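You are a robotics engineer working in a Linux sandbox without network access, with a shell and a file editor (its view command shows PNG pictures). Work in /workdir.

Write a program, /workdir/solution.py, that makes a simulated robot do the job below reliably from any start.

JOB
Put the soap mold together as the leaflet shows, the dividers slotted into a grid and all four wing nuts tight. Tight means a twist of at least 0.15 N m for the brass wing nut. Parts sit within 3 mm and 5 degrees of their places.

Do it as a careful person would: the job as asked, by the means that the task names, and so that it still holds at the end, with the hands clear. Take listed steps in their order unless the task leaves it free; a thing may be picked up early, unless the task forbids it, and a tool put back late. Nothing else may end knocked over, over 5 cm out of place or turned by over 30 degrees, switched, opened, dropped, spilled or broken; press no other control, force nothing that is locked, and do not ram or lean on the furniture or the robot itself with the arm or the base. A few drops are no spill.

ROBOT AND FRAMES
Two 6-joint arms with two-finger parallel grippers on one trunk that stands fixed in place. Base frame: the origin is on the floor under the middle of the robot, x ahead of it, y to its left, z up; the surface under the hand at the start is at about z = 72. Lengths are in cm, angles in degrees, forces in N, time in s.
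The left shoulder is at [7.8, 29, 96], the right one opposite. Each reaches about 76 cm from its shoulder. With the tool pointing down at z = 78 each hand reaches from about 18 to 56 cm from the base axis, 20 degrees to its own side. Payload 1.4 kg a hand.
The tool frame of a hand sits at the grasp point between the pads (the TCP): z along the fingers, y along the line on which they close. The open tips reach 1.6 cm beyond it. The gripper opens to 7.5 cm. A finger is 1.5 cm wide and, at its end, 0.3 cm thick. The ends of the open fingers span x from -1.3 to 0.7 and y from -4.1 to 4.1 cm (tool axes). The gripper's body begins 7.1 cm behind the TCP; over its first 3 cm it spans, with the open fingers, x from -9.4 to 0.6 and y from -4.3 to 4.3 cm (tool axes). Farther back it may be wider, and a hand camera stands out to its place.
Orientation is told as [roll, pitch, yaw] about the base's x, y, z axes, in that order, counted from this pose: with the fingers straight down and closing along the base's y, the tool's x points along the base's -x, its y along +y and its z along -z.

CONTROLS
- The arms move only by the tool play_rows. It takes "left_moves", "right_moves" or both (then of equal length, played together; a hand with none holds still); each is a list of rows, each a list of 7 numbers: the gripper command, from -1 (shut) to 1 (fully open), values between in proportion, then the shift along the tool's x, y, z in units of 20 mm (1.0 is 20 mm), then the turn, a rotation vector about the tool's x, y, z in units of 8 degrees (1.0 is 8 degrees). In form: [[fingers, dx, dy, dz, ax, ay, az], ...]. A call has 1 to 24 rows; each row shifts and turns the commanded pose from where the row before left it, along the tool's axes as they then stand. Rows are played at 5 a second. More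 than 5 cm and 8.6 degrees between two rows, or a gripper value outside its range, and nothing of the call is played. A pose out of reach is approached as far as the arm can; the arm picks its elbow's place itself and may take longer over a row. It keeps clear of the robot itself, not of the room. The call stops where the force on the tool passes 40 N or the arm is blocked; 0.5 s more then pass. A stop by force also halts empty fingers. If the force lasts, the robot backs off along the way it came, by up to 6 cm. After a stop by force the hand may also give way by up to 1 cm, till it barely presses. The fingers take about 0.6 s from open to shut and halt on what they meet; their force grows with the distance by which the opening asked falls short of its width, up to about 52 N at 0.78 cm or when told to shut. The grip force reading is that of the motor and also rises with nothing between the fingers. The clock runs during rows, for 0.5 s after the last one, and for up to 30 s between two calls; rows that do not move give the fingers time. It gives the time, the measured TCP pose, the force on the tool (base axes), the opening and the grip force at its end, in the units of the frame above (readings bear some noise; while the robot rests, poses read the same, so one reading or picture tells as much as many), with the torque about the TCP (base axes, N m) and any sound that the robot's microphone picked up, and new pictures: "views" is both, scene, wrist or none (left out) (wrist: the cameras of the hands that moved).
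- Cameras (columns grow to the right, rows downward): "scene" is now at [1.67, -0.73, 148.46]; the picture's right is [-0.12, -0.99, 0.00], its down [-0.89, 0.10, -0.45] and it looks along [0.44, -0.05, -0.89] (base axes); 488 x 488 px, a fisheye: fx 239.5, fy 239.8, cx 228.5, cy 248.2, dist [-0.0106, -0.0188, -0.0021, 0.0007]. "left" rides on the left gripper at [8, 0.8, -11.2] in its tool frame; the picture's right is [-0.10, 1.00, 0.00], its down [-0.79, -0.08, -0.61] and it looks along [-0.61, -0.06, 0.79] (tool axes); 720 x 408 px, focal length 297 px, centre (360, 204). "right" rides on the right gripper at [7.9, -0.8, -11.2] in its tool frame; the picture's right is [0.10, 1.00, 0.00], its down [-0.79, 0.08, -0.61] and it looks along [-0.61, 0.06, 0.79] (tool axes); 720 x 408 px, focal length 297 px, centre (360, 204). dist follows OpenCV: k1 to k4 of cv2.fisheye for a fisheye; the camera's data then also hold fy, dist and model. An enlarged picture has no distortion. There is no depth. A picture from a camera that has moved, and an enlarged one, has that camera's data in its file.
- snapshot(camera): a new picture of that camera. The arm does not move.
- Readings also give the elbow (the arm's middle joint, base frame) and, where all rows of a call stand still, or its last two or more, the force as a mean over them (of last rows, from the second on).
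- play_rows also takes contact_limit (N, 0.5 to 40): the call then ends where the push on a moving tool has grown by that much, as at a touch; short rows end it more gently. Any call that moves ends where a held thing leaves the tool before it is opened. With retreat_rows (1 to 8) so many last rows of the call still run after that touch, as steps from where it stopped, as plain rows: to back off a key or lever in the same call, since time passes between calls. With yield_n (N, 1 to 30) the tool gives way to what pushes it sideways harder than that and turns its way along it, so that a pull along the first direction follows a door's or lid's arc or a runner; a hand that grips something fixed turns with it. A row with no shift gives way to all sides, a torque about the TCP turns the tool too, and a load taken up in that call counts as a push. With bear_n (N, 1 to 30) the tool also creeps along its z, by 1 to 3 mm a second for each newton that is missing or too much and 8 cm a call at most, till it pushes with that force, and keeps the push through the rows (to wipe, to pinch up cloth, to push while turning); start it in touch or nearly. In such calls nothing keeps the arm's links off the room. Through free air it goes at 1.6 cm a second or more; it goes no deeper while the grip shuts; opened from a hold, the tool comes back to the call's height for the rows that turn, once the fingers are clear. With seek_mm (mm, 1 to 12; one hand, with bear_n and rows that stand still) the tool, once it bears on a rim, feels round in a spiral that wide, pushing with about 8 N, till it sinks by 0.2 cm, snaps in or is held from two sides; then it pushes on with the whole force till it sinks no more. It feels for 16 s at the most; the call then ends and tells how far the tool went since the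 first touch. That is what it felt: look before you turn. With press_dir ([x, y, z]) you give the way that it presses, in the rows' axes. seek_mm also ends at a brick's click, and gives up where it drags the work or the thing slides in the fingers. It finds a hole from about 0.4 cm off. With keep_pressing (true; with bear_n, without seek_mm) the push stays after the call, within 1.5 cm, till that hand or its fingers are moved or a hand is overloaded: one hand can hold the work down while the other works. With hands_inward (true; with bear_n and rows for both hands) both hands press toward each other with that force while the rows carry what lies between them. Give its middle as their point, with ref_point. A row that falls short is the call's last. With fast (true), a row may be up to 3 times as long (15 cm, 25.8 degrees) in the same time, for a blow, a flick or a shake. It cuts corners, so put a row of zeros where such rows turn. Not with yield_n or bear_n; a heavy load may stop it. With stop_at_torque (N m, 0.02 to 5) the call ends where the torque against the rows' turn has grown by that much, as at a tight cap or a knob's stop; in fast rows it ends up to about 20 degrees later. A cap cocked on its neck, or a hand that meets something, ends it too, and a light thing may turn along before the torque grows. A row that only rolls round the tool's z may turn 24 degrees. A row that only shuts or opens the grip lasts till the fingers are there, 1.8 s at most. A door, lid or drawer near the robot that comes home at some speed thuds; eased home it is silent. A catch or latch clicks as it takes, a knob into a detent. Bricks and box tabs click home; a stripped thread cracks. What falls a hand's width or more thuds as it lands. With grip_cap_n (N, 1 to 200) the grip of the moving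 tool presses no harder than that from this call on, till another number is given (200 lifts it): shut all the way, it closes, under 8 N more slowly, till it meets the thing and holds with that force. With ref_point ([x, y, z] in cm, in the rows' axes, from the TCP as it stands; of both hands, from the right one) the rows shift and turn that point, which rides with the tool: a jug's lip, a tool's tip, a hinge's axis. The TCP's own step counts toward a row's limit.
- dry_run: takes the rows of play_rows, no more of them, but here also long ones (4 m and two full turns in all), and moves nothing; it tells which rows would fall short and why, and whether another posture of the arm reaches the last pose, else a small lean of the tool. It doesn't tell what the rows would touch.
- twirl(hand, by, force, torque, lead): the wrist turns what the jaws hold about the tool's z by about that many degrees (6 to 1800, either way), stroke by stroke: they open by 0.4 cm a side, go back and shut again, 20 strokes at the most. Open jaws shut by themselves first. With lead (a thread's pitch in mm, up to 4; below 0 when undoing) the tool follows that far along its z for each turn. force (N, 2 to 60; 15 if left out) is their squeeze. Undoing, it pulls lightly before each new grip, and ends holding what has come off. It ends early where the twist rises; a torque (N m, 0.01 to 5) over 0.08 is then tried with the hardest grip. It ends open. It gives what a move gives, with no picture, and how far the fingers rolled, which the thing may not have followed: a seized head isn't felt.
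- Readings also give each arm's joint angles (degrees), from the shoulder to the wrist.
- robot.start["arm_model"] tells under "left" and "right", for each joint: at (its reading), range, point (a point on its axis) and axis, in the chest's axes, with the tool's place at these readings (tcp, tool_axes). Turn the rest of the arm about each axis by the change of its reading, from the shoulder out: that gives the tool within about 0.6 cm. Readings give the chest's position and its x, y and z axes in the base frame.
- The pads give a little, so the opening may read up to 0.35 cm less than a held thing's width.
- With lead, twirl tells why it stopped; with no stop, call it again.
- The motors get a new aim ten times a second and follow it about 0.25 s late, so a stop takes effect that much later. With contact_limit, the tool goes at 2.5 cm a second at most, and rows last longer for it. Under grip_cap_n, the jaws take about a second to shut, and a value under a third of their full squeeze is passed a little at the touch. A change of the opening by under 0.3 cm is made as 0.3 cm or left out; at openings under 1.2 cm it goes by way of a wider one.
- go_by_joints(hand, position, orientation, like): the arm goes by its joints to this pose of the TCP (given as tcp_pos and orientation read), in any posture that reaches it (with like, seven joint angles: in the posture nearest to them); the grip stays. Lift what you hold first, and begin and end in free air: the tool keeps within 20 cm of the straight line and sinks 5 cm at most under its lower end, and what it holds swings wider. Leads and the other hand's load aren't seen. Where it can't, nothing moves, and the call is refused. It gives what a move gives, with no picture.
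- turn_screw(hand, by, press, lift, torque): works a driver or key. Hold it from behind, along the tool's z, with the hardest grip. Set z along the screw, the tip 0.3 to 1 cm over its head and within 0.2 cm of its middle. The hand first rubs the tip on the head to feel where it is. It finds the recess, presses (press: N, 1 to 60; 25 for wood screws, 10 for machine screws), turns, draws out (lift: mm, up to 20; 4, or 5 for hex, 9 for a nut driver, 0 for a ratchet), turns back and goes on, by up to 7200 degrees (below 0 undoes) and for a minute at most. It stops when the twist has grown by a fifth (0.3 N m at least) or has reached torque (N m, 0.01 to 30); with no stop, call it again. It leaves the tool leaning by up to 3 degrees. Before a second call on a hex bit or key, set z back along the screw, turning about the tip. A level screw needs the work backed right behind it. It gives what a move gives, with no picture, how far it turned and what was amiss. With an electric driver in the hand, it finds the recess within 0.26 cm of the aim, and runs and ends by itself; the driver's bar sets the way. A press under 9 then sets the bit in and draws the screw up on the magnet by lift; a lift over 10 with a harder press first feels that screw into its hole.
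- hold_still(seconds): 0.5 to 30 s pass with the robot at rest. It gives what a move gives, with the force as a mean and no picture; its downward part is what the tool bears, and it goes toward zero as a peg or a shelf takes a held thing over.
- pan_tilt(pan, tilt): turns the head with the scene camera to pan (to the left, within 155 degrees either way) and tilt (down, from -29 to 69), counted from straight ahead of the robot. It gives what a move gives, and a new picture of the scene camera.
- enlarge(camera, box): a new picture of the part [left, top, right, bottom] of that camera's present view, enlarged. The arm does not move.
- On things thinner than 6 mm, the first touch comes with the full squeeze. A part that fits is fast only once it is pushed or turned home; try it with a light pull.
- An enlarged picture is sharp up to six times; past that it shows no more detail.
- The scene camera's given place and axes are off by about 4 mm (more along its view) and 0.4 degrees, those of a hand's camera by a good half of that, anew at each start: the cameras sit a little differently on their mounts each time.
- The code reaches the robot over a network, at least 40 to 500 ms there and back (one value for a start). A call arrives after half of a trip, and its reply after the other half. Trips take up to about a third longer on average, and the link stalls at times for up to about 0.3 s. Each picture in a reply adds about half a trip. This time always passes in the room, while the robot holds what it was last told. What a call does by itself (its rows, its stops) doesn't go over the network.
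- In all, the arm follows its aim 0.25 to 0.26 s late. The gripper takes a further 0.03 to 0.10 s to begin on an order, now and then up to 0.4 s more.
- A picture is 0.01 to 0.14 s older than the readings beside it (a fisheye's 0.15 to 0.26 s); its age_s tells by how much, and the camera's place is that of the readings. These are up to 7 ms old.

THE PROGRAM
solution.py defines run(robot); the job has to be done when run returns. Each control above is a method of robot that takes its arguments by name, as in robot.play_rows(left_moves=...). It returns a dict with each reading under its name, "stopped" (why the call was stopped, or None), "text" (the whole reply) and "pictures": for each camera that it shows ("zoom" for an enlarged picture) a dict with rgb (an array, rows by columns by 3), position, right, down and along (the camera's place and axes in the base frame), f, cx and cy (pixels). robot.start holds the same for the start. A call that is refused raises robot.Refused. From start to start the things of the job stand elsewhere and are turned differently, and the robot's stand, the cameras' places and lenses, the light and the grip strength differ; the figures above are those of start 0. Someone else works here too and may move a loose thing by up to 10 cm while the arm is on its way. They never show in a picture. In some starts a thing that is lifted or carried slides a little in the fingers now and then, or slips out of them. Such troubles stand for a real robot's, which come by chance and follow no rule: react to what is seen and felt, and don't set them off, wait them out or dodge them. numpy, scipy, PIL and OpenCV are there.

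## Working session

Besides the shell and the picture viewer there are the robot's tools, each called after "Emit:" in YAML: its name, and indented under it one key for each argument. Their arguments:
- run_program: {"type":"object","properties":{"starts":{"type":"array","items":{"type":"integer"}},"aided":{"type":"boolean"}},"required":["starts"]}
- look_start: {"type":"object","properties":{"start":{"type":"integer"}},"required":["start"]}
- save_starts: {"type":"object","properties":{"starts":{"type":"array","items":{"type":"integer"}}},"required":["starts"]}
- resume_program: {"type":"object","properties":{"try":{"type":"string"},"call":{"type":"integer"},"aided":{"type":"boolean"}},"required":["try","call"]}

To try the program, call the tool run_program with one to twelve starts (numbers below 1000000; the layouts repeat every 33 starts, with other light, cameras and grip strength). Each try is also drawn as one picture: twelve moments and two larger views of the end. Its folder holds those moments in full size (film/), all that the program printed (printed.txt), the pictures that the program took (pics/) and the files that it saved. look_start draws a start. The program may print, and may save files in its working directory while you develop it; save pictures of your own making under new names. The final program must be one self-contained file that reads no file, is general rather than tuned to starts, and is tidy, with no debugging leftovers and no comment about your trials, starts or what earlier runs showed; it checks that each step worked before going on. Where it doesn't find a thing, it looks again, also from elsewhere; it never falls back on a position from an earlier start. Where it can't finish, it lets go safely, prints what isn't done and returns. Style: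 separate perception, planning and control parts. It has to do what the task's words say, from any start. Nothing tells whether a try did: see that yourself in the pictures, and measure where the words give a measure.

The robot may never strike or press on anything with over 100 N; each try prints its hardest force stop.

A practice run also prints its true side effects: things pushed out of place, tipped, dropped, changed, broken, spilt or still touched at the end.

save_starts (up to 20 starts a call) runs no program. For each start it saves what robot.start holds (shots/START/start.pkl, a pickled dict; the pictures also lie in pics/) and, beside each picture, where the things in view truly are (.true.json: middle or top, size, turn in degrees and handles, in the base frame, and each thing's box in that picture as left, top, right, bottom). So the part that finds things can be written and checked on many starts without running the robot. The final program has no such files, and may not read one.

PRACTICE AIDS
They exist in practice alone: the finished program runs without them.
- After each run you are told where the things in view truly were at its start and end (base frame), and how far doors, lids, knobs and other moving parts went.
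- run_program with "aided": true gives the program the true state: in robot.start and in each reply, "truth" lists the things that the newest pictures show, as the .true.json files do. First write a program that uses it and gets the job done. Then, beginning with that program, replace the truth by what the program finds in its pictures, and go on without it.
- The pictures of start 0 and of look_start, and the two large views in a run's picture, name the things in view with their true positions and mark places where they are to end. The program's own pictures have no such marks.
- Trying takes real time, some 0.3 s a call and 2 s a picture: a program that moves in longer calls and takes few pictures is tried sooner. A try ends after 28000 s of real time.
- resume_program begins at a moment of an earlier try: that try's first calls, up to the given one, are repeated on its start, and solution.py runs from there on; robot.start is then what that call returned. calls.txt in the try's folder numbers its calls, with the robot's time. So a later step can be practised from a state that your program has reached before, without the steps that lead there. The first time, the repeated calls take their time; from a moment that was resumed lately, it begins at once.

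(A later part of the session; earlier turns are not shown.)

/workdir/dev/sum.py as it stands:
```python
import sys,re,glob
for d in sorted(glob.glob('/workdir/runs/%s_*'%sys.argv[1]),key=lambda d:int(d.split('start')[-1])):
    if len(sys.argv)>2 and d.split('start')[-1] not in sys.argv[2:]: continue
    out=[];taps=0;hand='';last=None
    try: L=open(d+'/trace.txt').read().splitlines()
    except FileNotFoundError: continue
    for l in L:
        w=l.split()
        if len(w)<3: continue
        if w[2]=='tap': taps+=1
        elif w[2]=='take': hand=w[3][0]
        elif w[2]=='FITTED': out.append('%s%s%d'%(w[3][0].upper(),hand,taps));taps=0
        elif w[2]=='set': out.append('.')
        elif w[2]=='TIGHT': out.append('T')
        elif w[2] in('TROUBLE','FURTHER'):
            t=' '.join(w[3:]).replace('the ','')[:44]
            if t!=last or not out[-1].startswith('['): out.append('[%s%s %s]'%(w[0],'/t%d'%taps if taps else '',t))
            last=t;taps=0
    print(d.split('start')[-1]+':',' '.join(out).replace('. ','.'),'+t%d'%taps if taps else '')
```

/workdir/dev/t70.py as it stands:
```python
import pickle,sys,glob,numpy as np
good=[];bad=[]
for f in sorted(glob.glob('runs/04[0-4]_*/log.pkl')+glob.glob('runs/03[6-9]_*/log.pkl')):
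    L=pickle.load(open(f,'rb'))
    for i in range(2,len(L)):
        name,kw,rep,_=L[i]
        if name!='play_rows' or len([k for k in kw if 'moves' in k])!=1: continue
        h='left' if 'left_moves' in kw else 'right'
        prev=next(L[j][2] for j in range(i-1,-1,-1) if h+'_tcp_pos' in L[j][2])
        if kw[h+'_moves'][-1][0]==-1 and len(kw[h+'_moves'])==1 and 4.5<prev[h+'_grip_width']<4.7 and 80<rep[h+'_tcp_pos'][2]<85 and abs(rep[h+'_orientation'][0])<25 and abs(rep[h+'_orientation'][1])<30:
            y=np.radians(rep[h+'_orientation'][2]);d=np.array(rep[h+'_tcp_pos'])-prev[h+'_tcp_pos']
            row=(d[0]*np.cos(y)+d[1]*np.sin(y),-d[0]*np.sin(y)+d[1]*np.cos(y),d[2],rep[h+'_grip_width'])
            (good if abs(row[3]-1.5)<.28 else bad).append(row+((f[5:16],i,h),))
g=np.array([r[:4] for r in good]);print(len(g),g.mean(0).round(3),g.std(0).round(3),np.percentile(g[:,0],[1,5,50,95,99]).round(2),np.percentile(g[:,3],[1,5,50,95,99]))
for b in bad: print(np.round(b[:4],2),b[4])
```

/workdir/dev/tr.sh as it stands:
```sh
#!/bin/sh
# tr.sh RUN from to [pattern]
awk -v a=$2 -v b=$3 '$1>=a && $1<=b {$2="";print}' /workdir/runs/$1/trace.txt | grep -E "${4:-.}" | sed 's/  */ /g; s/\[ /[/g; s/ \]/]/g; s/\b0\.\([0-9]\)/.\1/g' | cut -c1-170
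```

Emit:
run_program:
  starts: [59,62,70,111,53,54,55,56,57,58,60,61]
  aided: true

```text
start 59: the program ran to its end; ended at 2247 s after 1018 calls; force stops 0; side effects: none; picture: runs/051_start59/film.png
truly, at the start (base frame, cm): long mold wall middle [55.4, 7.4, 74.5], turned 5.0 degrees; short mold wall middle [69.0, -61.0, 74.5], turned 143.0 degrees; dark clamp bar middle [59.8, -43.9, 72.6], turned 92.0 degrees; long mold wall middle [63.0, 14.0, 74.5], turned -1.0 degrees; short mold wall middle [68.9, -17.0, 74.5], turned 92.0 degrees; dark clamp bar middle [45.8, 32.4, 72.6], turned -168.0 degrees; long white divider middle [50.7, 24.9, 75.0], turned 3.0 degrees; long white divider middle [51.0, 20.8, 75.0], turned 3.0 degrees; short green divider middle [42.0, -34.0, 75.0], turned 3.0 degrees; short green divider middle [42.2, -38.2, 75.0], turned 3.0 degrees; short green divider middle [42.4, -42.4, 75.0], turned 3.0 degrees; short green divider middle [42.6, -46.6, 75.0], turned 3.0 degrees; brass wing nut middle [29.4, -13.5, 72.7], turned -23.0 degrees; brass wing nut middle [30.0, -20.6, 72.7], turned -20.0 degrees; brass wing nut middle [39.5, -28.1, 72.7], turned -37.0 degrees; brass wing nut middle [37.4, -7.9, 72.7], turned -28.0 degrees
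truly, at the end (base frame, cm): long mold wall middle [28.2, -10.7, 76.9], turned 89.0 degrees; dark clamp bar middle [36.4, -22.1, 80.0], turned 179.0 degrees; long mold wall middle [44.9, -11.0, 76.9], turned -91.0 degrees; short mold wall middle [36.3, -22.1, 76.9], turned 179.0 degrees; dark clamp bar middle [36.7, 0.5, 80.0], turned 179.0 degrees; long white divider middle [38.9, -11.0, 76.6], turned -91.0 degrees; long white divider middle [34.0, -10.9, 76.6], turned -91.0 degrees; short green divider middle [36.5, -4.4, 76.6], turned 0.0 degrees; short green divider middle [36.5, -8.8, 76.6], turned 0.0 degrees; short green divider middle [36.5, -13.1, 76.6], turned 0.0 degrees; short green divider middle [36.4, -17.4, 76.6], turned -1.0 degrees; brass wing nut middle [45.3, 0.4, 81.5], turned 32.0 degrees; brass wing nut middle [27.7, -21.9, 81.5], turned 72.0 degrees; turner motor middle [43.0, 64.5, 75.8], turned -90.0 degrees; brown setting egg middle [42.7, 73.0, 75.8], turned -90.0 degrees; wide divider holder middle [42.3, -40.7, 73.0], turned -87.0 degrees
Setback at 1151 s: the nut has slipped out of the fingers.
Setback at 2089 s: the fingers did not close well on the nut in the mold.
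Setback at 2107 s: the fingers did not close well on the nut in the mold.
Setback at 2121 s: the fingers did not close well on the nut in the mold.
The mold is together and all four wing nuts are tight.
wall 3166 s, cpu 257 s, 1019 calls

start 62: the program ran to its end; ended at 2244 s after 969 calls; force stops 0; side effects: none; picture: runs/051_start62/film.png
truly, at the start (base frame, cm): long mold wall middle [55.2, 12.6, 74.5], turned -4.0 degrees; short mold wall middle [66.2, -47.4, 74.5], turned -12.0 degrees; dark clamp bar middle [39.1, -59.2, 72.6], turned 93.0 degrees; long mold wall middle [26.1, 1.0, 74.5], turned -54.0 degrees; short mold wall middle [64.8, -35.8, 74.5], turned -102.0 degrees; dark clamp bar middle [51.3, 36.6, 72.6], turned -39.0 degrees; long white divider middle [51.4, 24.8, 75.0], turned 8.0 degrees; long white divider middle [52.0, 20.7, 75.0], turned 8.0 degrees; short green divider middle [45.6, -31.9, 75.0], turned 7.0 degrees; short green divider middle [46.1, -36.1, 75.0], turned 7.0 degrees; short green divider middle [46.6, -40.3, 75.0], turned 7.0 degrees; short green divider middle [47.2, -44.4, 75.0], turned 7.0 degrees; brass wing nut middle [38.4, -14.3, 72.7], turned -24.0 degrees; brass wing nut middle [40.5, -25.6, 72.7], turned -113.0 degrees; brass wing nut middle [38.8, 0.3, 72.7], turned 102.0 degrees; brass wing nut middle [32.1, -17.7, 72.7], turned -169.0 degrees
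truly, at the end (base frame, cm): long mold wall middle [42.5, -5.1, 76.9], turned -92.0 degrees; dark clamp bar middle [33.7, -16.0, 80.0], turned 178.0 degrees; long mold wall middle [25.8, -4.4, 76.9], turned 88.0 degrees; short mold wall middle [33.8, -16.1, 76.9], turned 178.0 degrees; dark clamp bar middle [34.5, 6.5, 80.0], turned -2.0 degrees; long white divider middle [36.7, -5.0, 76.6], turned -92.0 degrees; long white divider middle [31.8, -4.8, 76.6], turned -92.0 degrees; short green divider middle [34.5, 1.5, 76.6], turned -2.0 degrees; short green divider middle [34.4, -2.7, 76.6], turned -2.0 degrees; short green divider middle [34.1, -7.1, 76.6], turned -2.0 degrees; short green divider middle [33.9, -11.4, 76.6], turned -2.0 degrees; brass wing nut middle [43.2, 6.2, 81.5], turned 21.0 degrees; brass wing nut middle [26.0, 6.9, 81.5], turned -158.0 degrees; turner motor middle [43.0, 64.5, 75.8], turned -90.0 degrees; brown setting egg middle [42.7, 73.0, 75.8], turned -90.0 degrees; white setting egg middle [42.7, 80.5, 75.8], turned -90.0 degrees
Setback at 1186 s: the nut has slipped out of the fingers.
Setback at 1215 s: the nut has slipped out of the fingers.
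Setback at 1693 s: the fingers did not close well on the nut in the mold.
The mold is together and all four wing nuts are tight.
wall 2982 s, cpu 235 s, 970 calls

start 70: the program ran to its end; ended at 1926 s after 1001 calls; force stops 0; side effects: none; picture: runs/051_start70/film.png
truly, at the start (base frame, cm): long mold wall middle [45.5, 6.5, 74.5], turned -3.0 degrees; short mold wall middle [57.9, -38.3, 74.5], turned 81.0 degrees; dark clamp bar middle [47.5, -58.6, 72.6], turned -135.0 degrees; long mold wall middle [57.1, 13.3, 74.5], turned 4.0 degrees; short mold wall middle [64.9, -39.1, 74.5], turned -78.0 degrees; dark clamp bar middle [34.0, 34.1, 72.6], turned -66.0 degrees; long white divider middle [53.4, 26.6, 75.0], turned 6.0 degrees; long white divider middle [53.9, 22.4, 75.0], turned 6.0 degrees; short green divider middle [47.1, -32.7, 75.0], turned -21.0 degrees; short green divider middle [45.6, -36.6, 75.0], turned -21.0 degrees; short green divider middle [44.1, -40.5, 75.0], turned -21.0 degrees; short green divider middle [42.6, -44.5, 75.0], turned -21.0 degrees; brass wing nut middle [72.9, 6.9, 72.7], turned -7.0 degrees; brass wing nut middle [38.3, -23.0, 72.7], turned -94.0 degrees; brass wing nut middle [35.5, -1.8, 72.7], turned 48.0 degrees; brass wing nut middle [34.3, -9.2, 72.7], turned -153.0 degrees
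truly, at the end (base frame, cm): long mold wall middle [27.8, -11.9, 76.9], turned 89.0 degrees; dark clamp bar middle [36.0, -23.2, 80.0], turned 0.0 degrees; long mold wall middle [44.5, -12.1, 76.9], turned -91.0 degrees; short mold wall middle [35.9, -23.3, 76.9], turned 179.0 degrees; dark clamp bar middle [36.2, -0.7, 80.0], turned 179.0 degrees; long white divider middle [38.5, -12.1, 76.6], turned -91.0 degrees; long white divider middle [33.6, -12.1, 76.6], turned -91.0 degrees; short green divider middle [36.1, -14.2, 76.6], turned -1.0 degrees; short green divider middle [36.1, -5.6, 76.6], turned -1.0 degrees; short green divider middle [36.2, -10.0, 76.6], turned -1.0 degrees; short green divider middle [36.0, -18.5, 76.6], turned -1.0 degrees; brass wing nut middle [27.7, -0.5, 81.5], turned -155.0 degrees; brass wing nut middle [44.9, -0.7, 81.5], turned -74.0 degrees; brass wing nut middle [44.6, -23.3, 81.5], turned 69.0 degrees; brass wing nut middle [27.4, -23.1, 81.5], turned -110.0 degrees; turner motor middle [43.0, 64.5, 75.8], turned -90.0 degrees
Setback at 1536 s: the nut is not where it was.
Setback at 1589 s: the nut did not come to sit well in the fingers.
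The mold is together and all four wing nuts are tight.
wall 2808 s, cpu 250 s, 1002 calls

start 111: the program ran to its end; ended at 92 s after 32 calls; force stops 0; side effects: none; picture: runs/051_start111/film.png
truly, at the start (base frame, cm): long mold wall middle [52.7, 27.9, 74.5], turned -6.0 degrees; short mold wall middle [55.5, -23.6, 74.5], turned -96.0 degrees; dark clamp bar middle [30.9, -31.9, 72.6], turned 100.0 degrees; long mold wall middle [53.0, 33.6, 74.5], turned 0.0 degrees; short mold wall middle [69.9, -20.4, 74.5], turned 14.0 degrees; dark clamp bar middle [48.2, 51.4, 72.6], turned -180.0 degrees; long white divider middle [46.5, 45.1, 75.0], turned 2.0 degrees; long white divider middle [46.6, 40.9, 75.0], turned 2.0 degrees; short green divider middle [44.1, -13.6, 75.0], turned 5.0 degrees; short green divider middle [44.4, -17.8, 75.0], turned 5.0 degrees; short green divider middle [44.8, -22.0, 75.0], turned 5.0 degrees; short green divider middle [45.1, -26.2, 75.0], turned 5.0 degrees; brass wing nut middle [35.4, 27.9, 72.7], turned -26.0 degrees; brass wing nut middle [37.6, 0.2, 72.7], turned -15.0 degrees; brass wing nut middle [68.3, 8.7, 72.7], turned -94.0 degrees; brass wing nut middle [28.9, -18.5, 72.7], turned 130.0 degrees
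truly, at the end (base frame, cm): long mold wall middle [52.7, 27.9, 74.5], turned -6.0 degrees; short mold wall middle [55.5, -23.6, 74.5], turned -96.0 degrees; dark clamp bar middle [30.9, -31.9, 72.6], turned 100.0 degrees; long mold wall middle [53.0, 33.6, 74.5], turned 0.0 degrees; short mold wall middle [69.9, -20.4, 74.5], turned 14.0 degrees; dark clamp bar middle [48.2, 51.4, 72.6], turned -180.0 degrees; long white divider middle [46.5, 45.1, 75.0], turned 2.0 degrees; long white divider middle [46.6, 40.9, 75.0], turned 2.0 degrees; short green divider middle [44.1, -13.6, 75.0], turned 5.0 degrees; short green divider middle [44.4, -17.8, 75.0], turned 5.0 degrees; short green divider middle [44.8, -22.0, 75.0], turned 5.0 degrees; short green divider middle [45.1, -26.2, 75.0], turned 5.0 degrees; brass wing nut middle [35.4, 27.9, 72.7], turned -26.0 degrees; brass wing nut middle [54.3, -40.4, 73.0], turned 79.0 degrees; brass wing nut middle [68.3, 8.7, 72.7], turned -94.0 degrees; brass wing nut middle [28.9, -18.5, 72.7], turned 130.0 degrees
EXC KeyError('green rack') [('run', 3231), ('bring_base_near', 3476), ('persist', 3247), ('step', 3468), ('route', 3417), ('__init__', 1821)]
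wall 192 s, cpu 31 s, 33 calls

start 53: the program ran to its end; ended at 1821 s after 907 calls; force stops 0; side effects: none; picture: runs/051_start53/film.png
truly, at the start (base frame, cm): long mold wall middle [53.0, 18.0, 74.5], turned 0.0 degrees; short mold wall middle [65.4, -43.2, 74.5], turned -5.0 degrees; dark clamp bar middle [37.1, -50.6, 72.6], turned -155.0 degrees; long mold wall middle [53.8, 23.8, 74.5], turned 5.0 degrees; short mold wall middle [69.3, -32.6, 74.5], turned -164.0 degrees; dark clamp bar middle [49.5, 41.7, 72.6], turned -2.0 degrees; long white divider middle [51.5, 34.2, 75.0], turned 1.0 degrees; long white divider middle [51.6, 30.0, 75.0], turned 1.0 degrees; short green divider middle [45.9, -22.0, 75.0], turned -6.0 degrees; short green divider middle [45.4, -26.2, 75.0], turned -6.0 degrees; short green divider middle [45.0, -30.4, 75.0], turned -6.0 degrees; short green divider middle [44.6, -34.5, 75.0], turned -6.0 degrees; brass wing nut middle [35.1, 18.5, 72.7], turned -154.0 degrees; brass wing nut middle [32.1, -20.4, 72.7], turned -115.0 degrees; brass wing nut middle [38.2, 7.8, 72.7], turned -39.0 degrees; brass wing nut middle [37.6, -15.3, 72.7], turned 161.0 degrees
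truly, at the end (base frame, cm): long mold wall middle [44.3, -2.4, 76.9], turned -91.0 degrees; short mold wall middle [36.1, 9.1, 76.9], turned -1.0 degrees; dark clamp bar middle [35.7, -13.6, 80.0], turned 179.0 degrees; long mold wall middle [27.6, -2.1, 76.9], turned 89.0 degrees; short mold wall middle [35.6, -13.6, 76.9], turned 179.0 degrees; dark clamp bar middle [36.1, 9.0, 80.0], turned -1.0 degrees; long white divider middle [38.4, -2.4, 76.6], turned -91.0 degrees; long white divider middle [33.4, -2.3, 76.6], turned -91.0 degrees; short green divider middle [36.1, 4.1, 76.6], turned -1.0 degrees; short green divider middle [35.9, -0.2, 76.6], turned -1.0 degrees; short green divider middle [35.8, -8.9, 76.6], turned -1.0 degrees; short green divider middle [35.9, -4.5, 76.6], turned -1.0 degrees; brass wing nut middle [27.5, 9.3, 81.5], turned -147.0 degrees; brass wing nut middle [44.3, -13.7, 81.5], turned -93.0 degrees; brass wing nut middle [44.7, 8.9, 81.5], turned 31.0 degrees; turner motor middle [43.0, 74.5, 75.8], turned -90.0 degrees
Setback at 1384 s: the fingers did not close well on the nut in the mold.
Setback at 1723 s: the nut has slipped out of the fingers.
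Setback at 1741 s: the nut has not stayed in the mold.
Setback at 1767 s: no way to take the nut.
Setback at 1775 s: no way to take the nut.
Setback at 1780 s: no way to take the nut.
Setback at 1785 s: no way to take the nut.
Setback at 1785 s: no way to take the nut.
Setback at 1785 s: no way to take the nut.
Setback at 1785 s: no way to take the nut.
Setback at 1785 s: no way to take the nut.
Setback at 1785 s: no way to take the nut.
Setback at 1785 s: no way to take the nut.
Setback at 1785 s: no way to take the nut.
Setback at 1785 s: no way to take the nut.
Not done, because no way to take the nut. Still to fit: 1 x nut; nuts not tight: 1.
wall 2677 s, cpu 266 s, 908 calls

start 54: the program ran to its end; ended at 1849 s after 936 calls; force stops 0; side effects: none; picture: runs/051_start54/film.png
truly, at the start (base frame, cm): long mold wall middle [48.1, 22.6, 74.5], turned 3.0 degrees; short mold wall middle [28.0, -27.7, 74.5], turned 171.0 degrees; dark clamp bar middle [60.7, -44.1, 72.6], turned -73.0 degrees; long mold wall middle [55.9, 28.7, 74.5], turned 3.0 degrees; short mold wall middle [64.2, -27.5, 74.5], turned -16.0 degrees; dark clamp bar middle [57.0, 54.0, 72.6], turned -5.0 degrees; long white divider middle [51.3, 42.6, 75.0], turned 11.0 degrees; long white divider middle [52.1, 38.5, 75.0], turned 11.0 degrees; short green divider middle [47.0, -17.7, 75.0], turned 0.0 degrees; short green divider middle [47.0, -21.9, 75.0], turned 0.0 degrees; short green divider middle [47.0, -26.1, 75.0], turned 0.0 degrees; short green divider middle [47.0, -30.3, 75.0], turned 0.0 degrees; brass wing nut middle [33.3, 6.4, 72.7], turned 146.0 degrees; brass wing nut middle [35.2, -8.3, 72.7], turned 39.0 degrees; brass wing nut middle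 [39.3, 16.4, 72.7], turned 133.0 degrees; brass wing nut middle [38.0, 4.1, 72.7], turned -88.0 degrees
truly, at the end (base frame, cm): long mold wall middle [45.1, 2.2, 76.9], turned -88.0 degrees; short mold wall middle [37.2, -9.4, 76.9], turned -178.0 degrees; dark clamp bar middle [36.3, 13.1, 80.0], turned 2.0 degrees; long mold wall middle [28.3, 1.5, 76.9], turned 92.0 degrees; short mold wall middle [36.1, 13.2, 76.9], turned 2.0 degrees; dark clamp bar middle [37.2, -9.5, 80.0], turned 3.0 degrees; long white divider middle [39.1, 1.9, 76.6], turned -87.0 degrees; long white divider middle [34.2, 1.7, 76.6], turned -87.0 degrees; short green divider middle [36.3, 8.3, 76.6], turned 3.0 degrees; short green divider middle [36.5, 3.9, 76.6], turned 3.0 degrees; short green divider middle [36.8, -0.4, 76.6], turned 3.0 degrees; short green divider middle [37.0, -4.7, 76.6], turned 3.0 degrees; brass wing nut middle [45.8, -9.1, 81.5], turned -70.0 degrees; brass wing nut middle [44.8, 13.5, 81.5], turned 40.0 degrees; brass wing nut middle [27.6, 12.8, 81.5], turned 50.0 degrees; turner motor middle [43.0, 79.5, 75.8], turned -90.0 degrees
Setback at 1748 s: the fingers did not close well on the nut in the mold.
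The mold is together and all four wing nuts are tight.
wall 2660 s, cpu 222 s, 937 calls

start 55: the program ran to its end; ended at 1926 s after 969 calls; force stops 1, the hardest at 44 N; side effects: none; picture: runs/051_start55/film.png
truly, at the start (base frame, cm): long mold wall middle [54.4, 18.9, 74.5], turned 2.0 degrees; short mold wall middle [66.0, -28.0, 74.5], turned -95.0 degrees; dark clamp bar middle [51.7, -49.5, 72.6], turned -166.0 degrees; long mold wall middle [52.0, 23.8, 74.5], turned 1.0 degrees; short mold wall middle [65.4, -42.1, 74.5], turned -172.0 degrees; dark clamp bar middle [63.0, 48.3, 72.6], turned 167.0 degrees; long white divider middle [51.6, 35.5, 75.0], turned 8.0 degrees; long white divider middle [52.2, 31.3, 75.0], turned 8.0 degrees; short green divider middle [50.0, -23.6, 75.0], turned -10.0 degrees; short green divider middle [49.3, -27.7, 75.0], turned -10.0 degrees; short green divider middle [48.5, -31.9, 75.0], turned -10.0 degrees; short green divider middle [47.8, -36.0, 75.0], turned -10.0 degrees; brass wing nut middle [40.1, 6.2, 72.7], turned 43.0 degrees; brass wing nut middle [29.8, -0.3, 72.7], turned 109.0 degrees; brass wing nut middle [37.2, -25.4, 72.7], turned 6.0 degrees; brass wing nut middle [61.2, -28.3, 72.7], turned 59.0 degrees
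truly, at the end (base frame, cm): long mold wall middle [43.3, 0.4, 76.9], turned -92.0 degrees; dark clamp bar middle [34.5, -10.6, 80.0], turned 178.0 degrees; long mold wall middle [26.6, 0.9, 76.9], turned 88.0 degrees; short mold wall middle [34.5, -10.7, 76.9], turned 178.0 degrees; dark clamp bar middle [35.3, 12.0, 80.0], turned 178.0 degrees; long white divider middle [37.4, 0.6, 76.6], turned -92.0 degrees; long white divider middle [32.4, 0.7, 76.6], turned -92.0 degrees; short green divider middle [35.2, 7.2, 76.6], turned -2.0 degrees; short green divider middle [35.0, 2.8, 76.6], turned -2.0 degrees; short green divider middle [34.7, -5.9, 76.6], turned -2.0 degrees; brass wing nut middle [43.2, -10.9, 81.5], turned 93.0 degrees; brass wing nut middle [26.0, -10.3, 81.5], turned 114.0 degrees; turner motor middle [43.0, 74.5, 75.8], turned -90.0 degrees; brown setting egg middle [42.7, 83.0, 75.8], turned -90.0 degrees
Setback at 1206 s: the nut did not come to sit well in the fingers.
The mold is together and all four wing nuts are tight.
wall 2709 s, cpu 242 s, 970 calls

start 56: the program ran to its end; ended at 2104 s after 962 calls; force stops 0; side effects: none; picture: runs/051_start56/film.png
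truly, at the start (base frame, cm): long mold wall middle [39.4, 18.1, 74.5], turned 7.0 degrees; short mold wall middle [28.0, -20.6, 74.5], turned -112.0 degrees; dark clamp bar middle [49.3, -51.9, 72.6], turned -26.0 degrees; long mold wall middle [58.7, 24.3, 74.5], turned 0.0 degrees; short mold wall middle [79.0, -35.6, 74.5], turned -68.0 degrees; dark clamp bar middle [64.5, 43.7, 72.6], turned 174.0 degrees; long white divider middle [54.8, 34.2, 75.0], turned 0.0 degrees; long white divider middle [54.8, 30.0, 75.0], turned 0.0 degrees; short green divider middle [47.3, -28.0, 75.0], turned 9.0 degrees; short green divider middle [47.9, -32.2, 75.0], turned 9.0 degrees; short green divider middle [48.6, -36.3, 75.0], turned 9.0 degrees; short green divider middle [49.2, -40.5, 75.0], turned 9.0 degrees; brass wing nut middle [39.9, 9.2, 72.7], turned 156.0 degrees; brass wing nut middle [37.6, -11.9, 72.7], turned 44.0 degrees; brass wing nut middle [47.5, -21.2, 72.7], turned -169.0 degrees; wide divider holder middle [48.3, -34.2, 73.0], turned -81.0 degrees
truly, at the end (base frame, cm): long mold wall middle [28.0, -0.5, 76.9], turned 89.0 degrees; short mold wall middle [36.2, -11.9, 76.9], turned 179.0 degrees; dark clamp bar middle [36.2, -11.9, 80.0], turned -1.0 degrees; long mold wall middle [44.7, -0.7, 76.9], turned -91.0 degrees; dark clamp bar middle [36.5, 10.7, 80.0], turned 179.0 degrees; long white divider middle [38.8, -0.6, 76.6], turned -91.0 degrees; long white divider middle [33.9, -0.6, 76.6], turned -91.0 degrees; short green divider middle [36.4, 5.8, 76.6], turned 0.0 degrees; short green divider middle [36.3, -2.8, 76.6], turned 0.0 degrees; short green divider middle [36.4, 1.6, 76.6], turned 0.0 degrees; short green divider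 middle [36.3, -7.1, 76.6], turned 0.0 degrees; brass wing nut middle [45.1, 10.7, 81.5], turned -143.0 degrees; brass wing nut middle [27.6, -11.7, 81.5], turned -76.0 degrees; turner motor middle [43.0, 74.5, 75.8], turned -90.0 degrees; brown setting egg middle [42.7, 83.0, 75.8], turned -90.0 degrees
Setback at 1694 s: the nut has slipped out of the fingers.
The mold is together and all four wing nuts are tight.
wall 2971 s, cpu 243 s, 963 calls

start 57: the program ran to its end; ended at 1726 s after 888 calls; force stops 0; side effects: none; picture: runs/051_start57/film.png
truly, at the start (base frame, cm): long mold wall middle [56.7, 18.0, 74.5], turned 3.0 degrees; short mold wall middle [50.9, -40.0, 74.5], turned -178.0 degrees; dark clamp bar middle [48.6, -52.4, 72.6], turned 127.0 degrees; long mold wall middle [54.9, 23.8, 74.5], turned -4.0 degrees; short mold wall middle [58.4, -26.4, 74.5], turned -86.0 degrees; dark clamp bar middle [52.0, 45.7, 72.6], turned -16.0 degrees; long white divider middle [52.6, 36.1, 75.0], turned -3.0 degrees; long white divider middle [52.4, 31.9, 75.0], turned -3.0 degrees; short green divider middle [43.1, -21.7, 75.0], turned -3.0 degrees; short green divider middle [42.9, -25.9, 75.0], turned -3.0 degrees; short green divider middle [42.7, -30.1, 75.0], turned -3.0 degrees; short green divider middle [42.5, -34.3, 75.0], turned -3.0 degrees; brass wing nut middle [36.4, 22.9, 72.7], turned 56.0 degrees; brass wing nut middle [37.5, -1.8, 72.7], turned -30.0 degrees; brass wing nut middle [29.3, -0.3, 72.7], turned -156.0 degrees; brass wing nut middle [39.7, 10.6, 72.7], turned 62.0 degrees
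truly, at the end (base frame, cm): long mold wall middle [28.1, -0.5, 76.9], turned 89.0 degrees; short mold wall middle [36.2, -12.1, 76.9], turned 179.0 degrees; dark clamp bar middle [36.2, -12.0, 80.0], turned 179.0 degrees; long mold wall middle [44.8, -0.9, 76.9], turned -91.0 degrees; dark clamp bar middle [36.6, 10.6, 80.0], turned -1.0 degrees; long white divider middle [38.9, -0.9, 76.6], turned -91.0 degrees; long white divider middle [33.9, -0.8, 76.6], turned -91.0 degrees; short green divider middle [36.5, 5.6, 76.6], turned -1.0 degrees; short green divider middle [36.5, 1.3, 76.6], turned -1.0 degrees; short green divider middle [36.4, -3.0, 76.6], turned -1.0 degrees; short green divider middle [36.3, -7.3, 76.6], turned -1.0 degrees; brass wing nut middle [28.1, 10.8, 81.5], turned 24.0 degrees; brass wing nut middle [44.8, -12.2, 81.5], turned -73.0 degrees; brass wing nut middle [45.3, 10.4, 81.5], turned 36.0 degrees; turner motor middle [43.0, 74.5, 75.8], turned -90.0 degrees; brown setting egg middle [42.7, 83.0, 75.8], turned -90.0 degrees
Setback at 818 s: the fingers did not close well on the nut in the mold.
The mold is together and all four wing nuts are tight.
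wall 2577 s, cpu 205 s, 889 calls

start 58: the program ran to its end; ended at 2130 s after 1096 calls; force stops 1, the hardest at 40 N; side effects: none; picture: runs/051_start58/film.png
truly, at the start (base frame, cm): long mold wall middle [53.0, 23.0, 74.5], turned 0.0 degrees; short mold wall middle [60.1, -21.6, 74.5], turned -87.0 degrees; dark clamp bar middle [47.9, -44.8, 72.6], turned 91.0 degrees; long mold wall middle [62.5, 28.5, 74.5], turned -178.0 degrees; short mold wall middle [71.0, -26.4, 74.5], turned 21.0 degrees; dark clamp bar middle [41.6, 50.2, 72.6], turned 180.0 degrees; long white divider middle [57.6, 39.7, 75.0], turned 8.0 degrees; long white divider middle [58.2, 35.6, 75.0], turned 8.0 degrees; short green divider middle [49.1, -18.0, 75.0], turned 0.0 degrees; short green divider middle [49.1, -22.2, 75.0], turned 0.0 degrees; short green divider middle [49.1, -26.4, 75.0], turned 0.0 degrees; short green divider middle [49.1, -30.6, 75.0], turned 0.0 degrees; brass wing nut middle [34.7, 20.5, 72.7], turned 24.0 degrees; brass wing nut middle [38.6, 2.7, 72.7], turned -149.0 degrees; narrow divider holder middle [57.9, 37.6, 73.0], turned -82.0 degrees; wide divider holder middle [49.1, -24.3, 73.0], turned -90.0 degrees
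truly, at the end (base frame, cm): long mold wall middle [43.0, 0.4, 76.9], turned -89.0 degrees; dark clamp bar middle [35.1, -11.2, 80.0], turned -179.0 degrees; long mold wall middle [26.4, -0.1, 76.9], turned 91.0 degrees; short mold wall middle [35.0, -11.2, 76.9], turned -179.0 degrees; dark clamp bar middle [34.5, 11.5, 80.0], turned -178.0 degrees; long white divider middle [37.2, 0.2, 76.6], turned -89.0 degrees; long white divider middle [32.3, 0.1, 76.6], turned -88.0 degrees; short green divider middle [34.6, 6.6, 76.6], turned 1.0 degrees; short green divider middle [34.7, 2.3, 76.6], turned 2.0 degrees; short green divider middle [34.8, -2.1, 76.6], turned 2.0 degrees; short green divider middle [34.9, -6.4, 76.6], turned 2.0 degrees; brass wing nut middle [25.9, 11.3, 81.5], turned 38.0 degrees; brass wing nut middle [43.1, 11.7, 81.5], turned 60.0 degrees; brass wing nut middle [43.6, -10.9, 81.5], turned -96.0 degrees; turner motor middle [43.0, 79.5, 75.8], turned -90.0 degrees
Setback at 136 s: the nut is not where it was.
Setback at 1512 s: the nut has slipped out of the fingers.
Setback at 1555 s: the fingers did not close well on the nut in the mold.
Setback at 1582 s: the fingers did not close well on the nut in the mold.
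Setback at 1804 s: the nut does not go into its seat.
The mold is together and all four wing nuts are tight.
wall 3135 s, cpu 291 s, 1097 calls

start 60: the program ran to its end; ended at 2053 s after 926 calls; force stops 0; side effects: none; picture: runs/051_start60/film.png
truly, at the start (base frame, cm): long mold wall middle [47.5, 11.8, 74.5], turned -2.0 degrees; short mold wall middle [64.7, -30.1, 74.5], turned 4.0 degrees; dark clamp bar middle [60.1, -46.4, 72.6], turned 8.0 degrees; long mold wall middle [50.5, 19.8, 74.5], turned 0.0 degrees; short mold wall middle [58.9, -56.0, 74.5], turned 167.0 degrees; dark clamp bar middle [32.0, 37.3, 72.6], turned 13.0 degrees; long white divider middle [54.0, 31.0, 75.0], turned -2.0 degrees; long white divider middle [53.9, 26.8, 75.0], turned -2.0 degrees; short green divider middle [47.0, -27.4, 75.0], turned 0.0 degrees; short green divider middle [47.0, -31.6, 75.0], turned 0.0 degrees; short green divider middle [47.0, -35.8, 75.0], turned 0.0 degrees; short green divider middle [47.1, -40.0, 75.0], turned 0.0 degrees; brass wing nut middle [28.4, -17.1, 72.7], turned 84.0 degrees; brass wing nut middle [34.8, -2.1, 72.7], turned 76.0 degrees; brass wing nut middle [32.0, -11.6, 72.7], turned -57.0 degrees; brass wing nut middle [38.1, -20.9, 72.7], turned -143.0 degrees
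truly, at the end (base frame, cm): long mold wall middle [28.5, -5.7, 76.9], turned 89.0 degrees; dark clamp bar middle [36.6, -17.1, 80.0], turned -1.0 degrees; long mold wall middle [45.1, -6.1, 76.9], turned -91.0 degrees; short mold wall middle [36.5, -17.2, 76.9], turned 179.0 degrees; dark clamp bar middle [37.1, 5.4, 80.0], turned -1.0 degrees; long white divider middle [39.2, -6.0, 76.6], turned -91.0 degrees; long white divider middle [34.3, -5.9, 76.6], turned -91.0 degrees; short green divider middle [36.8, -3.9, 76.6], turned -1.0 degrees; short green divider middle [36.7, -8.1, 76.6], turned -1.0 degrees; short green divider middle [36.9, 0.5, 76.6], turned -1.0 degrees; short green divider middle [36.6, -12.4, 76.6], turned -1.0 degrees; brass wing nut middle [28.0, -17.0, 81.5], turned 80.0 degrees; brass wing nut middle [45.7, 5.3, 81.5], turned 35.0 degrees; turner motor middle [43.0, 69.5, 75.8], turned -90.0 degrees; brown setting egg middle [42.7, 78.0, 75.8], turned -90.0 degrees
Setback at 588 s: the white divider does not go into its seat.
The mold is together and all four wing nuts are tight.
wall 2909 s, cpu 215 s, 927 calls

start 61: the program ran to its end; ended at 1950 s after 996 calls; force stops 0; side effects: none; picture: runs/051_start61/film.png
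truly, at the start (base frame, cm): long mold wall middle [40.6, 22.4, 74.5], turned 173.0 degrees; short mold wall middle [56.3, -23.3, 74.5], turned 92.0 degrees; dark clamp bar middle [69.0, -32.5, 72.6], turned -40.0 degrees; long mold wall middle [51.6, 29.3, 74.5], turned -1.0 degrees; short mold wall middle [36.7, -39.5, 74.5], turned 175.0 degrees; dark clamp bar middle [68.0, 47.1, 72.6], turned 131.0 degrees; long white divider middle [47.5, 38.7, 75.0], turned -2.0 degrees; long white divider middle [47.4, 34.5, 75.0], turned -2.0 degrees; short green divider middle [45.3, -15.9, 75.0], turned 7.0 degrees; short green divider middle [45.8, -20.1, 75.0], turned 7.0 degrees; short green divider middle [46.3, -24.3, 75.0], turned 7.0 degrees; short green divider middle [46.8, -28.5, 75.0], turned 7.0 degrees; brass wing nut middle [32.2, -2.6, 72.7], turned 103.0 degrees; brass wing nut middle [37.9, -3.3, 72.7], turned 125.0 degrees; brass wing nut middle [32.1, -16.9, 72.7], turned -130.0 degrees; brass wing nut middle [39.3, 4.7, 72.7], turned -164.0 degrees
truly, at the end (base frame, cm): long mold wall middle [26.0, 3.1, 76.9], turned 90.0 degrees; short mold wall middle [34.4, 14.3, 76.9], turned 0.0 degrees; dark clamp bar middle [34.4, -8.3, 80.0], turned 0.0 degrees; long mold wall middle [42.7, 3.0, 76.9], turned -90.0 degrees; short mold wall middle [34.3, -8.3, 76.9], turned 180.0 degrees; dark clamp bar middle [34.4, 14.4, 80.0], turned -180.0 degrees; long white divider middle [36.8, 2.9, 76.6], turned -90.0 degrees; long white divider middle [31.9, 3.0, 76.6], turned -90.0 degrees; short green divider middle [34.4, 9.4, 76.6], turned 0.0 degrees; short green divider middle [34.4, 5.1, 76.6], turned 0.0 degrees; short green divider middle [34.3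, 0.8, 76.6], turned 0.0 degrees; short green divider middle [34.3, -3.6, 76.6], turned 0.0 degrees; brass wing nut middle [43.0, 14.3, 81.5], turned 37.0 degrees; brass wing nut middle [25.7, -8.2, 81.5], turned 180.0 degrees; turner motor middle [43.0, 79.5, 75.8], turned -90.0 degrees; narrow divider holder middle [47.5, 36.7, 73.0], turned -93.0 degrees
Setback at 701 s: the nut is not where it was.
Setback at 1499 s: the fingers did not close well on the nut in the mold.
Setback at 1859 s: the nut has slipped out of the fingers.
Setback at 1876 s: the nut has not stayed in the mold.
The mold is together and all four wing nuts are tight.
wall 2790 s, cpu 239 s, 997 calls
```

```bash
cd /workdir; python3 dev/sum.py 051; sed -i "s#sorted(glob.glob('runs/04\[0-4\]_\*/log.pkl')+glob.glob('runs/03\[6-9\]_\*/log.pkl'))#sorted(glob.glob('runs/%s_*/log.pkl'%sys.argv[1]))#; s/4.5<prev\[h+'_grip_width'\]<4.7/5.3<prev[h+'_grip_width']<5.5/" dev/t70.py; python3 dev/t70.py 051
```

```text
53: ...Ll1 .Ll4 Sr3 Sr1 Wl10 Wl1 Gr2 Gr2 Gr2 Gr2 Br10 Bl1 Nr2 T Nl1 T Nr1 [710 fingers did not close well on nut in mold] T .Nl9 [880 nut has slipped out of fingers] [893 nut has not stayed in mold] [902 no way to take nut] 
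54: ....Ll1 .Ll2 Sr1 Sr1 Wl1 Wl1 Gr2 Gr2 Gr2 Gr2 Bl23 Br1 Nl1 T Nr2 T Nl1 T .Nr1 [883 fingers did not close well on nut in mold] T T T T 
55: ..Ll1 .Ll1 Sr1 .Sl3 Wl1 Wl3 Gr2 Gr2 Gr2 Gr2 Br9 Bl8 Nr2 T Nl1 T .[607 nut did not come to sit well in fingers] .Nr1 T ....Nl1 T T T T 
56: ...Ll2 Lr1 Sr37 .Sr1 Wl1 Wl1 Gr2 Gr2 Gr2 Gr2 Br4 Bl2 Nr1 T Nl2 T .Nr9 T [775 nut has slipped out of fingers] .Nr1 T T T T 
57: ...Ll1 .Lr1 Sr4 Sr1 Wl1 Wl1 Gr2 Gr2 Gr2 Gr2 Br3 Bl22 Nr1 [439 fingers did not close well on nut in mold] T Nl1 T .Nl2 T .Nl1 T T T T 
58: .[50 nut is not where it was] .Ll7 Ll1 .Sr3 .Sr1 Wl1 Wl2 Gr3 Gr2 Gr2 Gr8 Bl2 Br3 Nr8 T .Nl13 T .Nl1 [761 nut has slipped out of fingers] [787 fingers did not close well on nut in mold] T .[932/t47 nut does not go into its seat] Nr16 T T T T 
59: ....Lr1 Ll1 .Sr1 .Sr1 Wl1 Wl1 Gr2 Gr2 Gr2 Gr2 Bl9 Br34 Nr1 [533 nut has slipped out of fingers] T Nl1 T Nr1 T .Nl9 [944 fingers did not close well on nut in mold] T T T T 
60: ....Ll1 Lr5 Sr1 Sr1 [266/t47 white divider does not go into its seat] Wl6 Wl1 Gr2 Gr2 Gr2 Gr2 Bl2 Br5 Nr1 T Nl1 T Nr1 T Nr7 T T T T 
61: ...Ll1 Ll1 Sr2 Sr2 Wl3 Wl3 Gr2 Gr2 Gr2 Gr2 .Br24 .Bl10 [389 nut is not where it was] Nr1 T .Nl16 T Nr1 [771 fingers did not close well on nut in mold] T .Nr9 T [944 nut has slipped out of fingers] [957 nut has not stayed in mold] T T 
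62: .....Lr7 Ll4 Sr2 .Sr1 Wl2 Wl3 Gr3 Gr5 Gr2 Gr2 Bl14 Br2 Nr1 [519 nut has slipped out of fingers] T Nl3 T Nl1 [735 fingers did not close well on nut in mold] T .Nr1 T T T T 
70: ...Lr1 Ll1 .Sr4 .Sr1 Wl1 Wl1 Gr7 Gr2 Gr2 Gr2 Br3 Bl14 Nr8 T Nr2 T Nr1 T [788 nut is not where it was] .[825 nut did not come to sit well in fingers] .Nl2 T T T T 
111: . 
567 [-0.003 -0.012  0.     1.373] [0.043 0.098 0.066 0.013] [-0.11 -0.07 -0.    0.07  0.11] [1.3466 1.36   1.37   1.39   1.4   ]
[ 0.03 -0.42  0.48  0.  ] ('051_start53', 709, 'right')
[-0.21 -0.63  0.48  0.  ] ('051_start54', 882, 'right')
[-0.17 -0.18  0.4   0.22] ('051_start57', 438, 'right')
[-0.13 -0.29  0.46  0.  ] ('051_start58', 786, 'left')
[-0.09 -0.03  0.28  0.  ] ('051_start58', 801, 'left')
[-0.02 -0.36  0.35  0.  ] ('051_start59', 943, 'left')
[-0.12  0.05  0.16  0.23] ('051_start59', 954, 'left')
[0.   0.11 0.22 0.23] ('051_start59', 963, 'left')
[-0.1  -0.09  0.39  0.2 ] ('051_start61', 770, 'right')
[-0.05 -0.02  0.36  0.23] ('051_start62', 734, 'left')
```

```bash
cd /workdir; sh dev/tr.sh 051_start111 0 999 | head -30; ls runs/051_start111 | head -30
```

```text
5 grooves 2.2
5 grooves -2.87
5 grooves 2.21
5 grooves -2.45
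13 survey {} [('nut', .34)]
13 plan nut 2.08 [38.26 1.58 72.75]
17 inspect .45
17 take right nut [-.13 .02 -0. -.14 1.42 -.63] skew [0. 0. 0.]
19 down [0. .07 .06] [-.06 .22 -.51 -.17]
20 shut .91 [.01 .07 .05]
23 held .5 [-.08 -.11 -.01 -.65 1.33 -.49] ([37.7, .4, 74.9], -17.0, 91)
27 touch .6 -.04 [-1.1, .4, .5]
27 set [.34 -.05 -.04 -.27 -1.16 .05]
32 inspect .54
32 lies [.37 .1 0. 0. 0. -1.35]
32 true ([54.3, -40.4, 73.0], 79.0, 0)
calls.txt
film
film.png
log.pkl
look_0017_0.jpg
look_0017_1.jpg
look_0023_0.jpg
look_0023_1.jpg
look_0032_0.jpg
look_0032_1.jpg
pics
printed.txt
solution.py
state_0013_calibrated.pkl
trace.txt
```

```bash
cd /workdir; cat > dev/t71.py <<'E'
import pickle,sys,glob,numpy as np
# read z at each regrip, per nut, with looks and events
for s in sys.argv[2:]:
    d='runs/%s_start%s/'%(sys.argv[1],s);L=pickle.load(open(d+'log.pkl','rb'));ev=[]
    for l in open(d+'trace.txt'):
        w=l.split()
        if len(w)<3: continue
        if w[2]=='seen' and l.count('0.')>6: ev.append((int(w[0]),'s(%s)'%l.split(']')[1].split()[0]))
        elif w[2]=='catch' and w[3]=='False': ev.append((int(w[0]),'\n  C(%s %s)'%(w[4],l.split('err')[1].split(']')[0].split()[-1] if 'err' in l else '')))
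        elif w[2]=='TROUBLE' and 'nut' in l and 'no way' not in l: ev.append((int(w[0]),'!'+w[5][:3]+w[6][:4]))
        elif w[2]=='TIGHT': ev.append((int(w[0]),'T'))
        elif w[2]=='tap' and w[3]=='True': ev.append((int(w[0]),'h'+l.split('[')[1].split(']')[0].split()[2]))
    for i in range(2,len(L)):
        name,kw,rep,_=L[i]
        if name!='play_rows' or len([k for k in kw if 'moves' in k])!=1: continue
        h='left' if 'left_moves' in kw else 'right'
        prev=next(L[j][2] for j in range(i-1,-1,-1) if h+'_tcp_pos' in L[j][2])
        if kw[h+'_moves'][-1][0]==-1 and len(kw[h+'_moves'])==1 and 4.5<prev[h+'_grip_width']<5.5 and 80<rep[h+'_tcp_pos'][2]<85 and abs(rep[h+'_orientation'][0])<25 and abs(rep[h+'_orientation'][1])<30:
            ev.append((i,'%.2f'%(prev[h+'_tcp_pos'][2]-80)+('' if rep[h+'_grip_width']>1.345 else '*%.2f'%rep[h+'_grip_width'])))
    ev.sort();k=next(i for i,e in enumerate(ev) if 'C(' in e[1])
    print(s,' '.join(e[1] for e in ev[k-1:]))
E
python3 dev/t71.py 051 53 59 57 62; grep -n "BAR_HEIGHT\b.*=\|^BAR\|STUD_TOP.*=" dev/src/b_models.py; grep -n "^PAD\b" dev/src/*.py; sed -n '/^def bar_shape/,/^def /p' dev/src/b_models.py
```

```text
53 h-0.04 
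  C(0.49 -0.04) s(-0.01) 2.87 3.26 3.23 3.26 s(-0.0) 2.97 2.89 2.84 2.89 s(-0.0) 2.87 2.57 2.73 2.72 T s(-0.01) h0. 
  C(0.42 -0.04) s(0.0) 3.21 3.14 3.12 3.19 s(-0.0) 3.09 2.99 3.02 2.83 s(0.0) 2.99 2.89 2.99 2.82 s(-0.0) 2.75 T s(-0.07) h0. 
  C(0.47 -0.06) s(0.01) 2.84 3.00 2.79 2.89 s(0.0) 2.91 2.91 2.85 2.68 s(-0.05) 2.82 2.96*0.00 !didnot s(0.01) 2.76 2.74 2.73 T s(-0.02) h-0.09 
  C(0.52 0.06) s(-0.01) 3.27 3.34 3.19 3.33 s(-0.01) 3.29 3.20 3.16 3.15 s(-0.01) 3.22 3.13 3.09 3.08*1.34 !hasslip s(0.01) !hasnot s(-0.0)
59 h0. 
  C(0.26 -0.19) s(-0.09) 3.17 3.18 3.14 3.07 s(-0.03) 3.03 2.95 3.01 2.93 s(-0.02) 2.95 2.87 2.94 3.01 !hasslip s(-0.71) 2.65 T s(-0.01) h0. 
  C(0.39 -0.09) s(-0.03) 3.59 3.00 2.94 2.92 s(0.01) 3.00 3.11 3.11 3.18 s(0.01) 3.13 2.97 3.01 3.13 T s(0.01) h0. 
  C(0.76 0.23) s(0.0) 3.30 3.06 3.03 2.94 s(-0.07) 3.07 2.83 2.75 2.98 s(-0.03) 2.77 2.86 2.81 2.64 T s(-0.03) h0.08 
  C(0.37 -0.1) s(-0.0) 3.60 3.50 3.51 3.50 s(-0.0) 3.53 3.48 3.53 3.45 s(-0.01) 3.43 3.32 3.39 3.43*0.00 !didnot s(-0.0) 3.53*0.23 !didnot s(-0.01) 3.50*0.23 !didnot s(-0.0) 3.30 T s(-0.1) s(-0.01) 2.80 T s(-0.0) s(0.0) 3.00 T s(-0.07) s(-0.0) 2.81 T s(-0.05)
57 h0. 
  C(0.41 -0.09) s(-0.0) 3.22 3.15 3.20 3.19 s(-0.01) 3.20 3.12 3.13 3.05 s(-0.02) 3.11 3.08*0.22 !didnot s(-0.01) 2.91 2.86 2.91 T s(-0.03) h0. 
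  C(0.49 0.03) s(-0.02) 3.01 3.05 3.07 3.07 s(-0.01) 2.77 2.91 2.87 2.72 s(0.04) 2.69 2.68 2.63 2.60 T s(-0.07) h-0.02 
  C(0.53 0.06) s(-0.01) 2.94 3.21 3.11 3.10 s(-0.0) 3.00 2.99 2.91 3.00 s(-0.0) 2.99 2.90 2.98 2.88 T s(-0.03) h0. 
  C(0.5 0.08) s(-0.01) 3.65 3.37 3.41 3.48 s(0.01) 3.38 3.36 3.39 3.37 s(-0.01) 3.28 3.31 3.12 3.19 T s(0.01) s(-0.0) 2.96 T s(-0.02) s(-0.0) 2.45 T s(-0.07) s(-0.01) 2.92 T s(-0.03)
62 h0. 
  C(0.41 -0.11) s(-0.03) 2.87 2.88 2.91 2.87 s(-0.01) 2.72 2.84 2.85 2.77 s(-0.01) 2.77 2.65 2.67 2.96*1.33 !hasslip s(-0.12) 2.86 !hasslip s(0.04) 2.97*1.25 T s(-0.59) h-0.07 
  C(0.44 0.03) s(-0.0) 3.15 3.45 3.33 3.07 s(-0.0) 3.06 2.90 3.00 2.92 s(0.01) 2.97 3.00 2.74 2.94 T s(-0.11) h0. 
  C(0.54 0.07) s(-0.0) 3.69 3.58 3.37 3.45 s(-0.0) 3.50 3.50 3.56*0.23 !didnot s(0.0) 3.00 3.07 3.09 3.08 s(-0.01) 2.90 2.90 T s(0.01) h0. 
  C(0.59 0.09) s(-0.01) 3.02 2.91 2.80 2.74 s(-0.02) 2.78 2.71 2.81 2.63 s(-0.01) 2.74 2.62 2.76 2.68 T s(-0.01) s(-0.58) 2.74 T s(-0.04) s(-0.04) 2.88 T s(-0.11) s(0.0) 2.75 T s(0.0)
7:STUD_X, STUD_Y, STUD_TOP = 8.6, 11.3, 9.65
8:WALL_HEIGHT, DIVIDER_HEIGHT, BAR_HEIGHT = 5.0, 4.4, 1.2
dev/src/e_plan.py:7:PAD = np.array([(0.7, 0, 1.55), (-0.52, 0, 1.55), (-2.52, 0, -1.14), (0.7, 0, -1.14)])
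def bar_shape():
    h = BAR_HEIGHT / 2
    return Shape([box(both(9.9), both(1.0), both(h), DARK)]
                 + [round_solid(x, 0, [(h, 0.33), (h + 0.01, 0.33)], HOLE, decal=1)
                    for x in both(STUD_X)])


def nut_shape():
```

```bash
cd /workdir; sh dev/tr.sh 051_start53 872 905 | grep -v "no way" | head -14; echo; sh dev/tr.sh 051_start61 938 999 | head -24; echo; sh dev/tr.sh 051_start62 512 560 | head -14; python3 - <<'E'
import pickle,numpy as np
for s in (55,58):
    L=pickle.load(open(f'runs/051_start{s}/log.pkl','rb'))
    for i,(n,kw,r,_) in enumerate(L):
        if r.get('stopped') and 'torque' not in r['stopped']: print(s,i,r['stopped'][:150])
E
```

```text
880 TROUBLE the nut has slipped out of the fingers
886 lost [] []
889 seen [.11 .09 .07 .06 .05 .08 .1 .1] .01 1 -26
893 seen [.11 .08 .09 .08 .07 .09 .07 .09] -.0 -8 -35
893 TROUBLE the nut has not stayed in the mold
897 lost [('nut', .13)] []
897 found 0 nut [49.48 -6.25 73.13] -.5
897 plan nut 17.49 [49.48 -6.25 73.13]
897 or drag inf
902 identify .72 -.52 [-.3 .24 0.]
902 inspect .72
902 take right nut [-.3 .24 0. -0. 0. -19.53] skew [-23.61 20.68 58.57]
902 plan nut inf [49.18 -6.01 73.13]
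902 or drag inf

938 seen [.49 .48 .29 .28 .25 .27 .28 .32] -.01 2 1
944 TROUBLE the nut has slipped out of the fingers
950 lost [] []
953 seen [.14 .11 .09 .07 .05 .05 .09 .13] .02 6 -13
957 seen [.13 .1 .1 .08 .06 .07 .1 .14] .04 -25 -43
957 TROUBLE the nut has not stayed in the mold
961 lost [('nut', .18)] []
970 found 4 nut [52.61 7.33 73.13] -.5
974 seen [.51 .5 .23 .23 .24 .26 .26 .37] -.0 0 -1
979 stroke 0 23 1 True [80.6, 82.5]
983 seen [.44 .43 .41 .19 .2 .17 .21 .23] -.0 22 0
983 TIGHT ([43.0, 14.3, 81.5], 37.0, 0)
987 seen [.46 .45 .28 .25 .24 .22 .25 .34] -.02 1 1
991 stroke 0 26 1 True [80.6, 82.5]
995 seen [.35 .44 .3 .27 .25 .21 .23 .27] .0 24 0
995 TIGHT ([25.7, -8.2, 81.5], 180.0, 0)

519 TROUBLE the nut has slipped out of the fingers
525 lost [] []
528 seen [.39 .47 .36 .19 .18 .16 .15 .21] -.12 18 0
534 TROUBLE the nut has slipped out of the fingers
540 lost [] []
543 seen [.2 .18 .06 .06 .06 .05 .09 .12] .04 1 -21
548 stroke 0 24 1 True [80.6, 82.5]
552 seen [.36 .36 .34 .11 .07 .09 .11 .14] -.59 23 1
552 TIGHT ([42.3, -16.4, 81.5], -102.0, 0)
552 plan nut .77 [36.23 35.11 72.01]
556 inspect .47
556 take left nut [.07 -.01 0. 0. 0. .84] skew [0. 0. 0.]
559 down [-.03 -.03 0.] [-0. .28 -.62 -.16]
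560 shut 1.36 [.08 -.07 .08]
55 605 stopped in row 1 (right hand): the force on the tool passed its limit at 44 N (the readings are from after the stop); the commanded pose is now the me
58 761 stopped in row 3 (left hand): the held thing left the tool; the commanded pose is now the measured one
58 801 stopped in row 1 (left hand): the force on the tool passed its limit at 40 N (the readings are from after the stop); the commanded pose is now the mea
```

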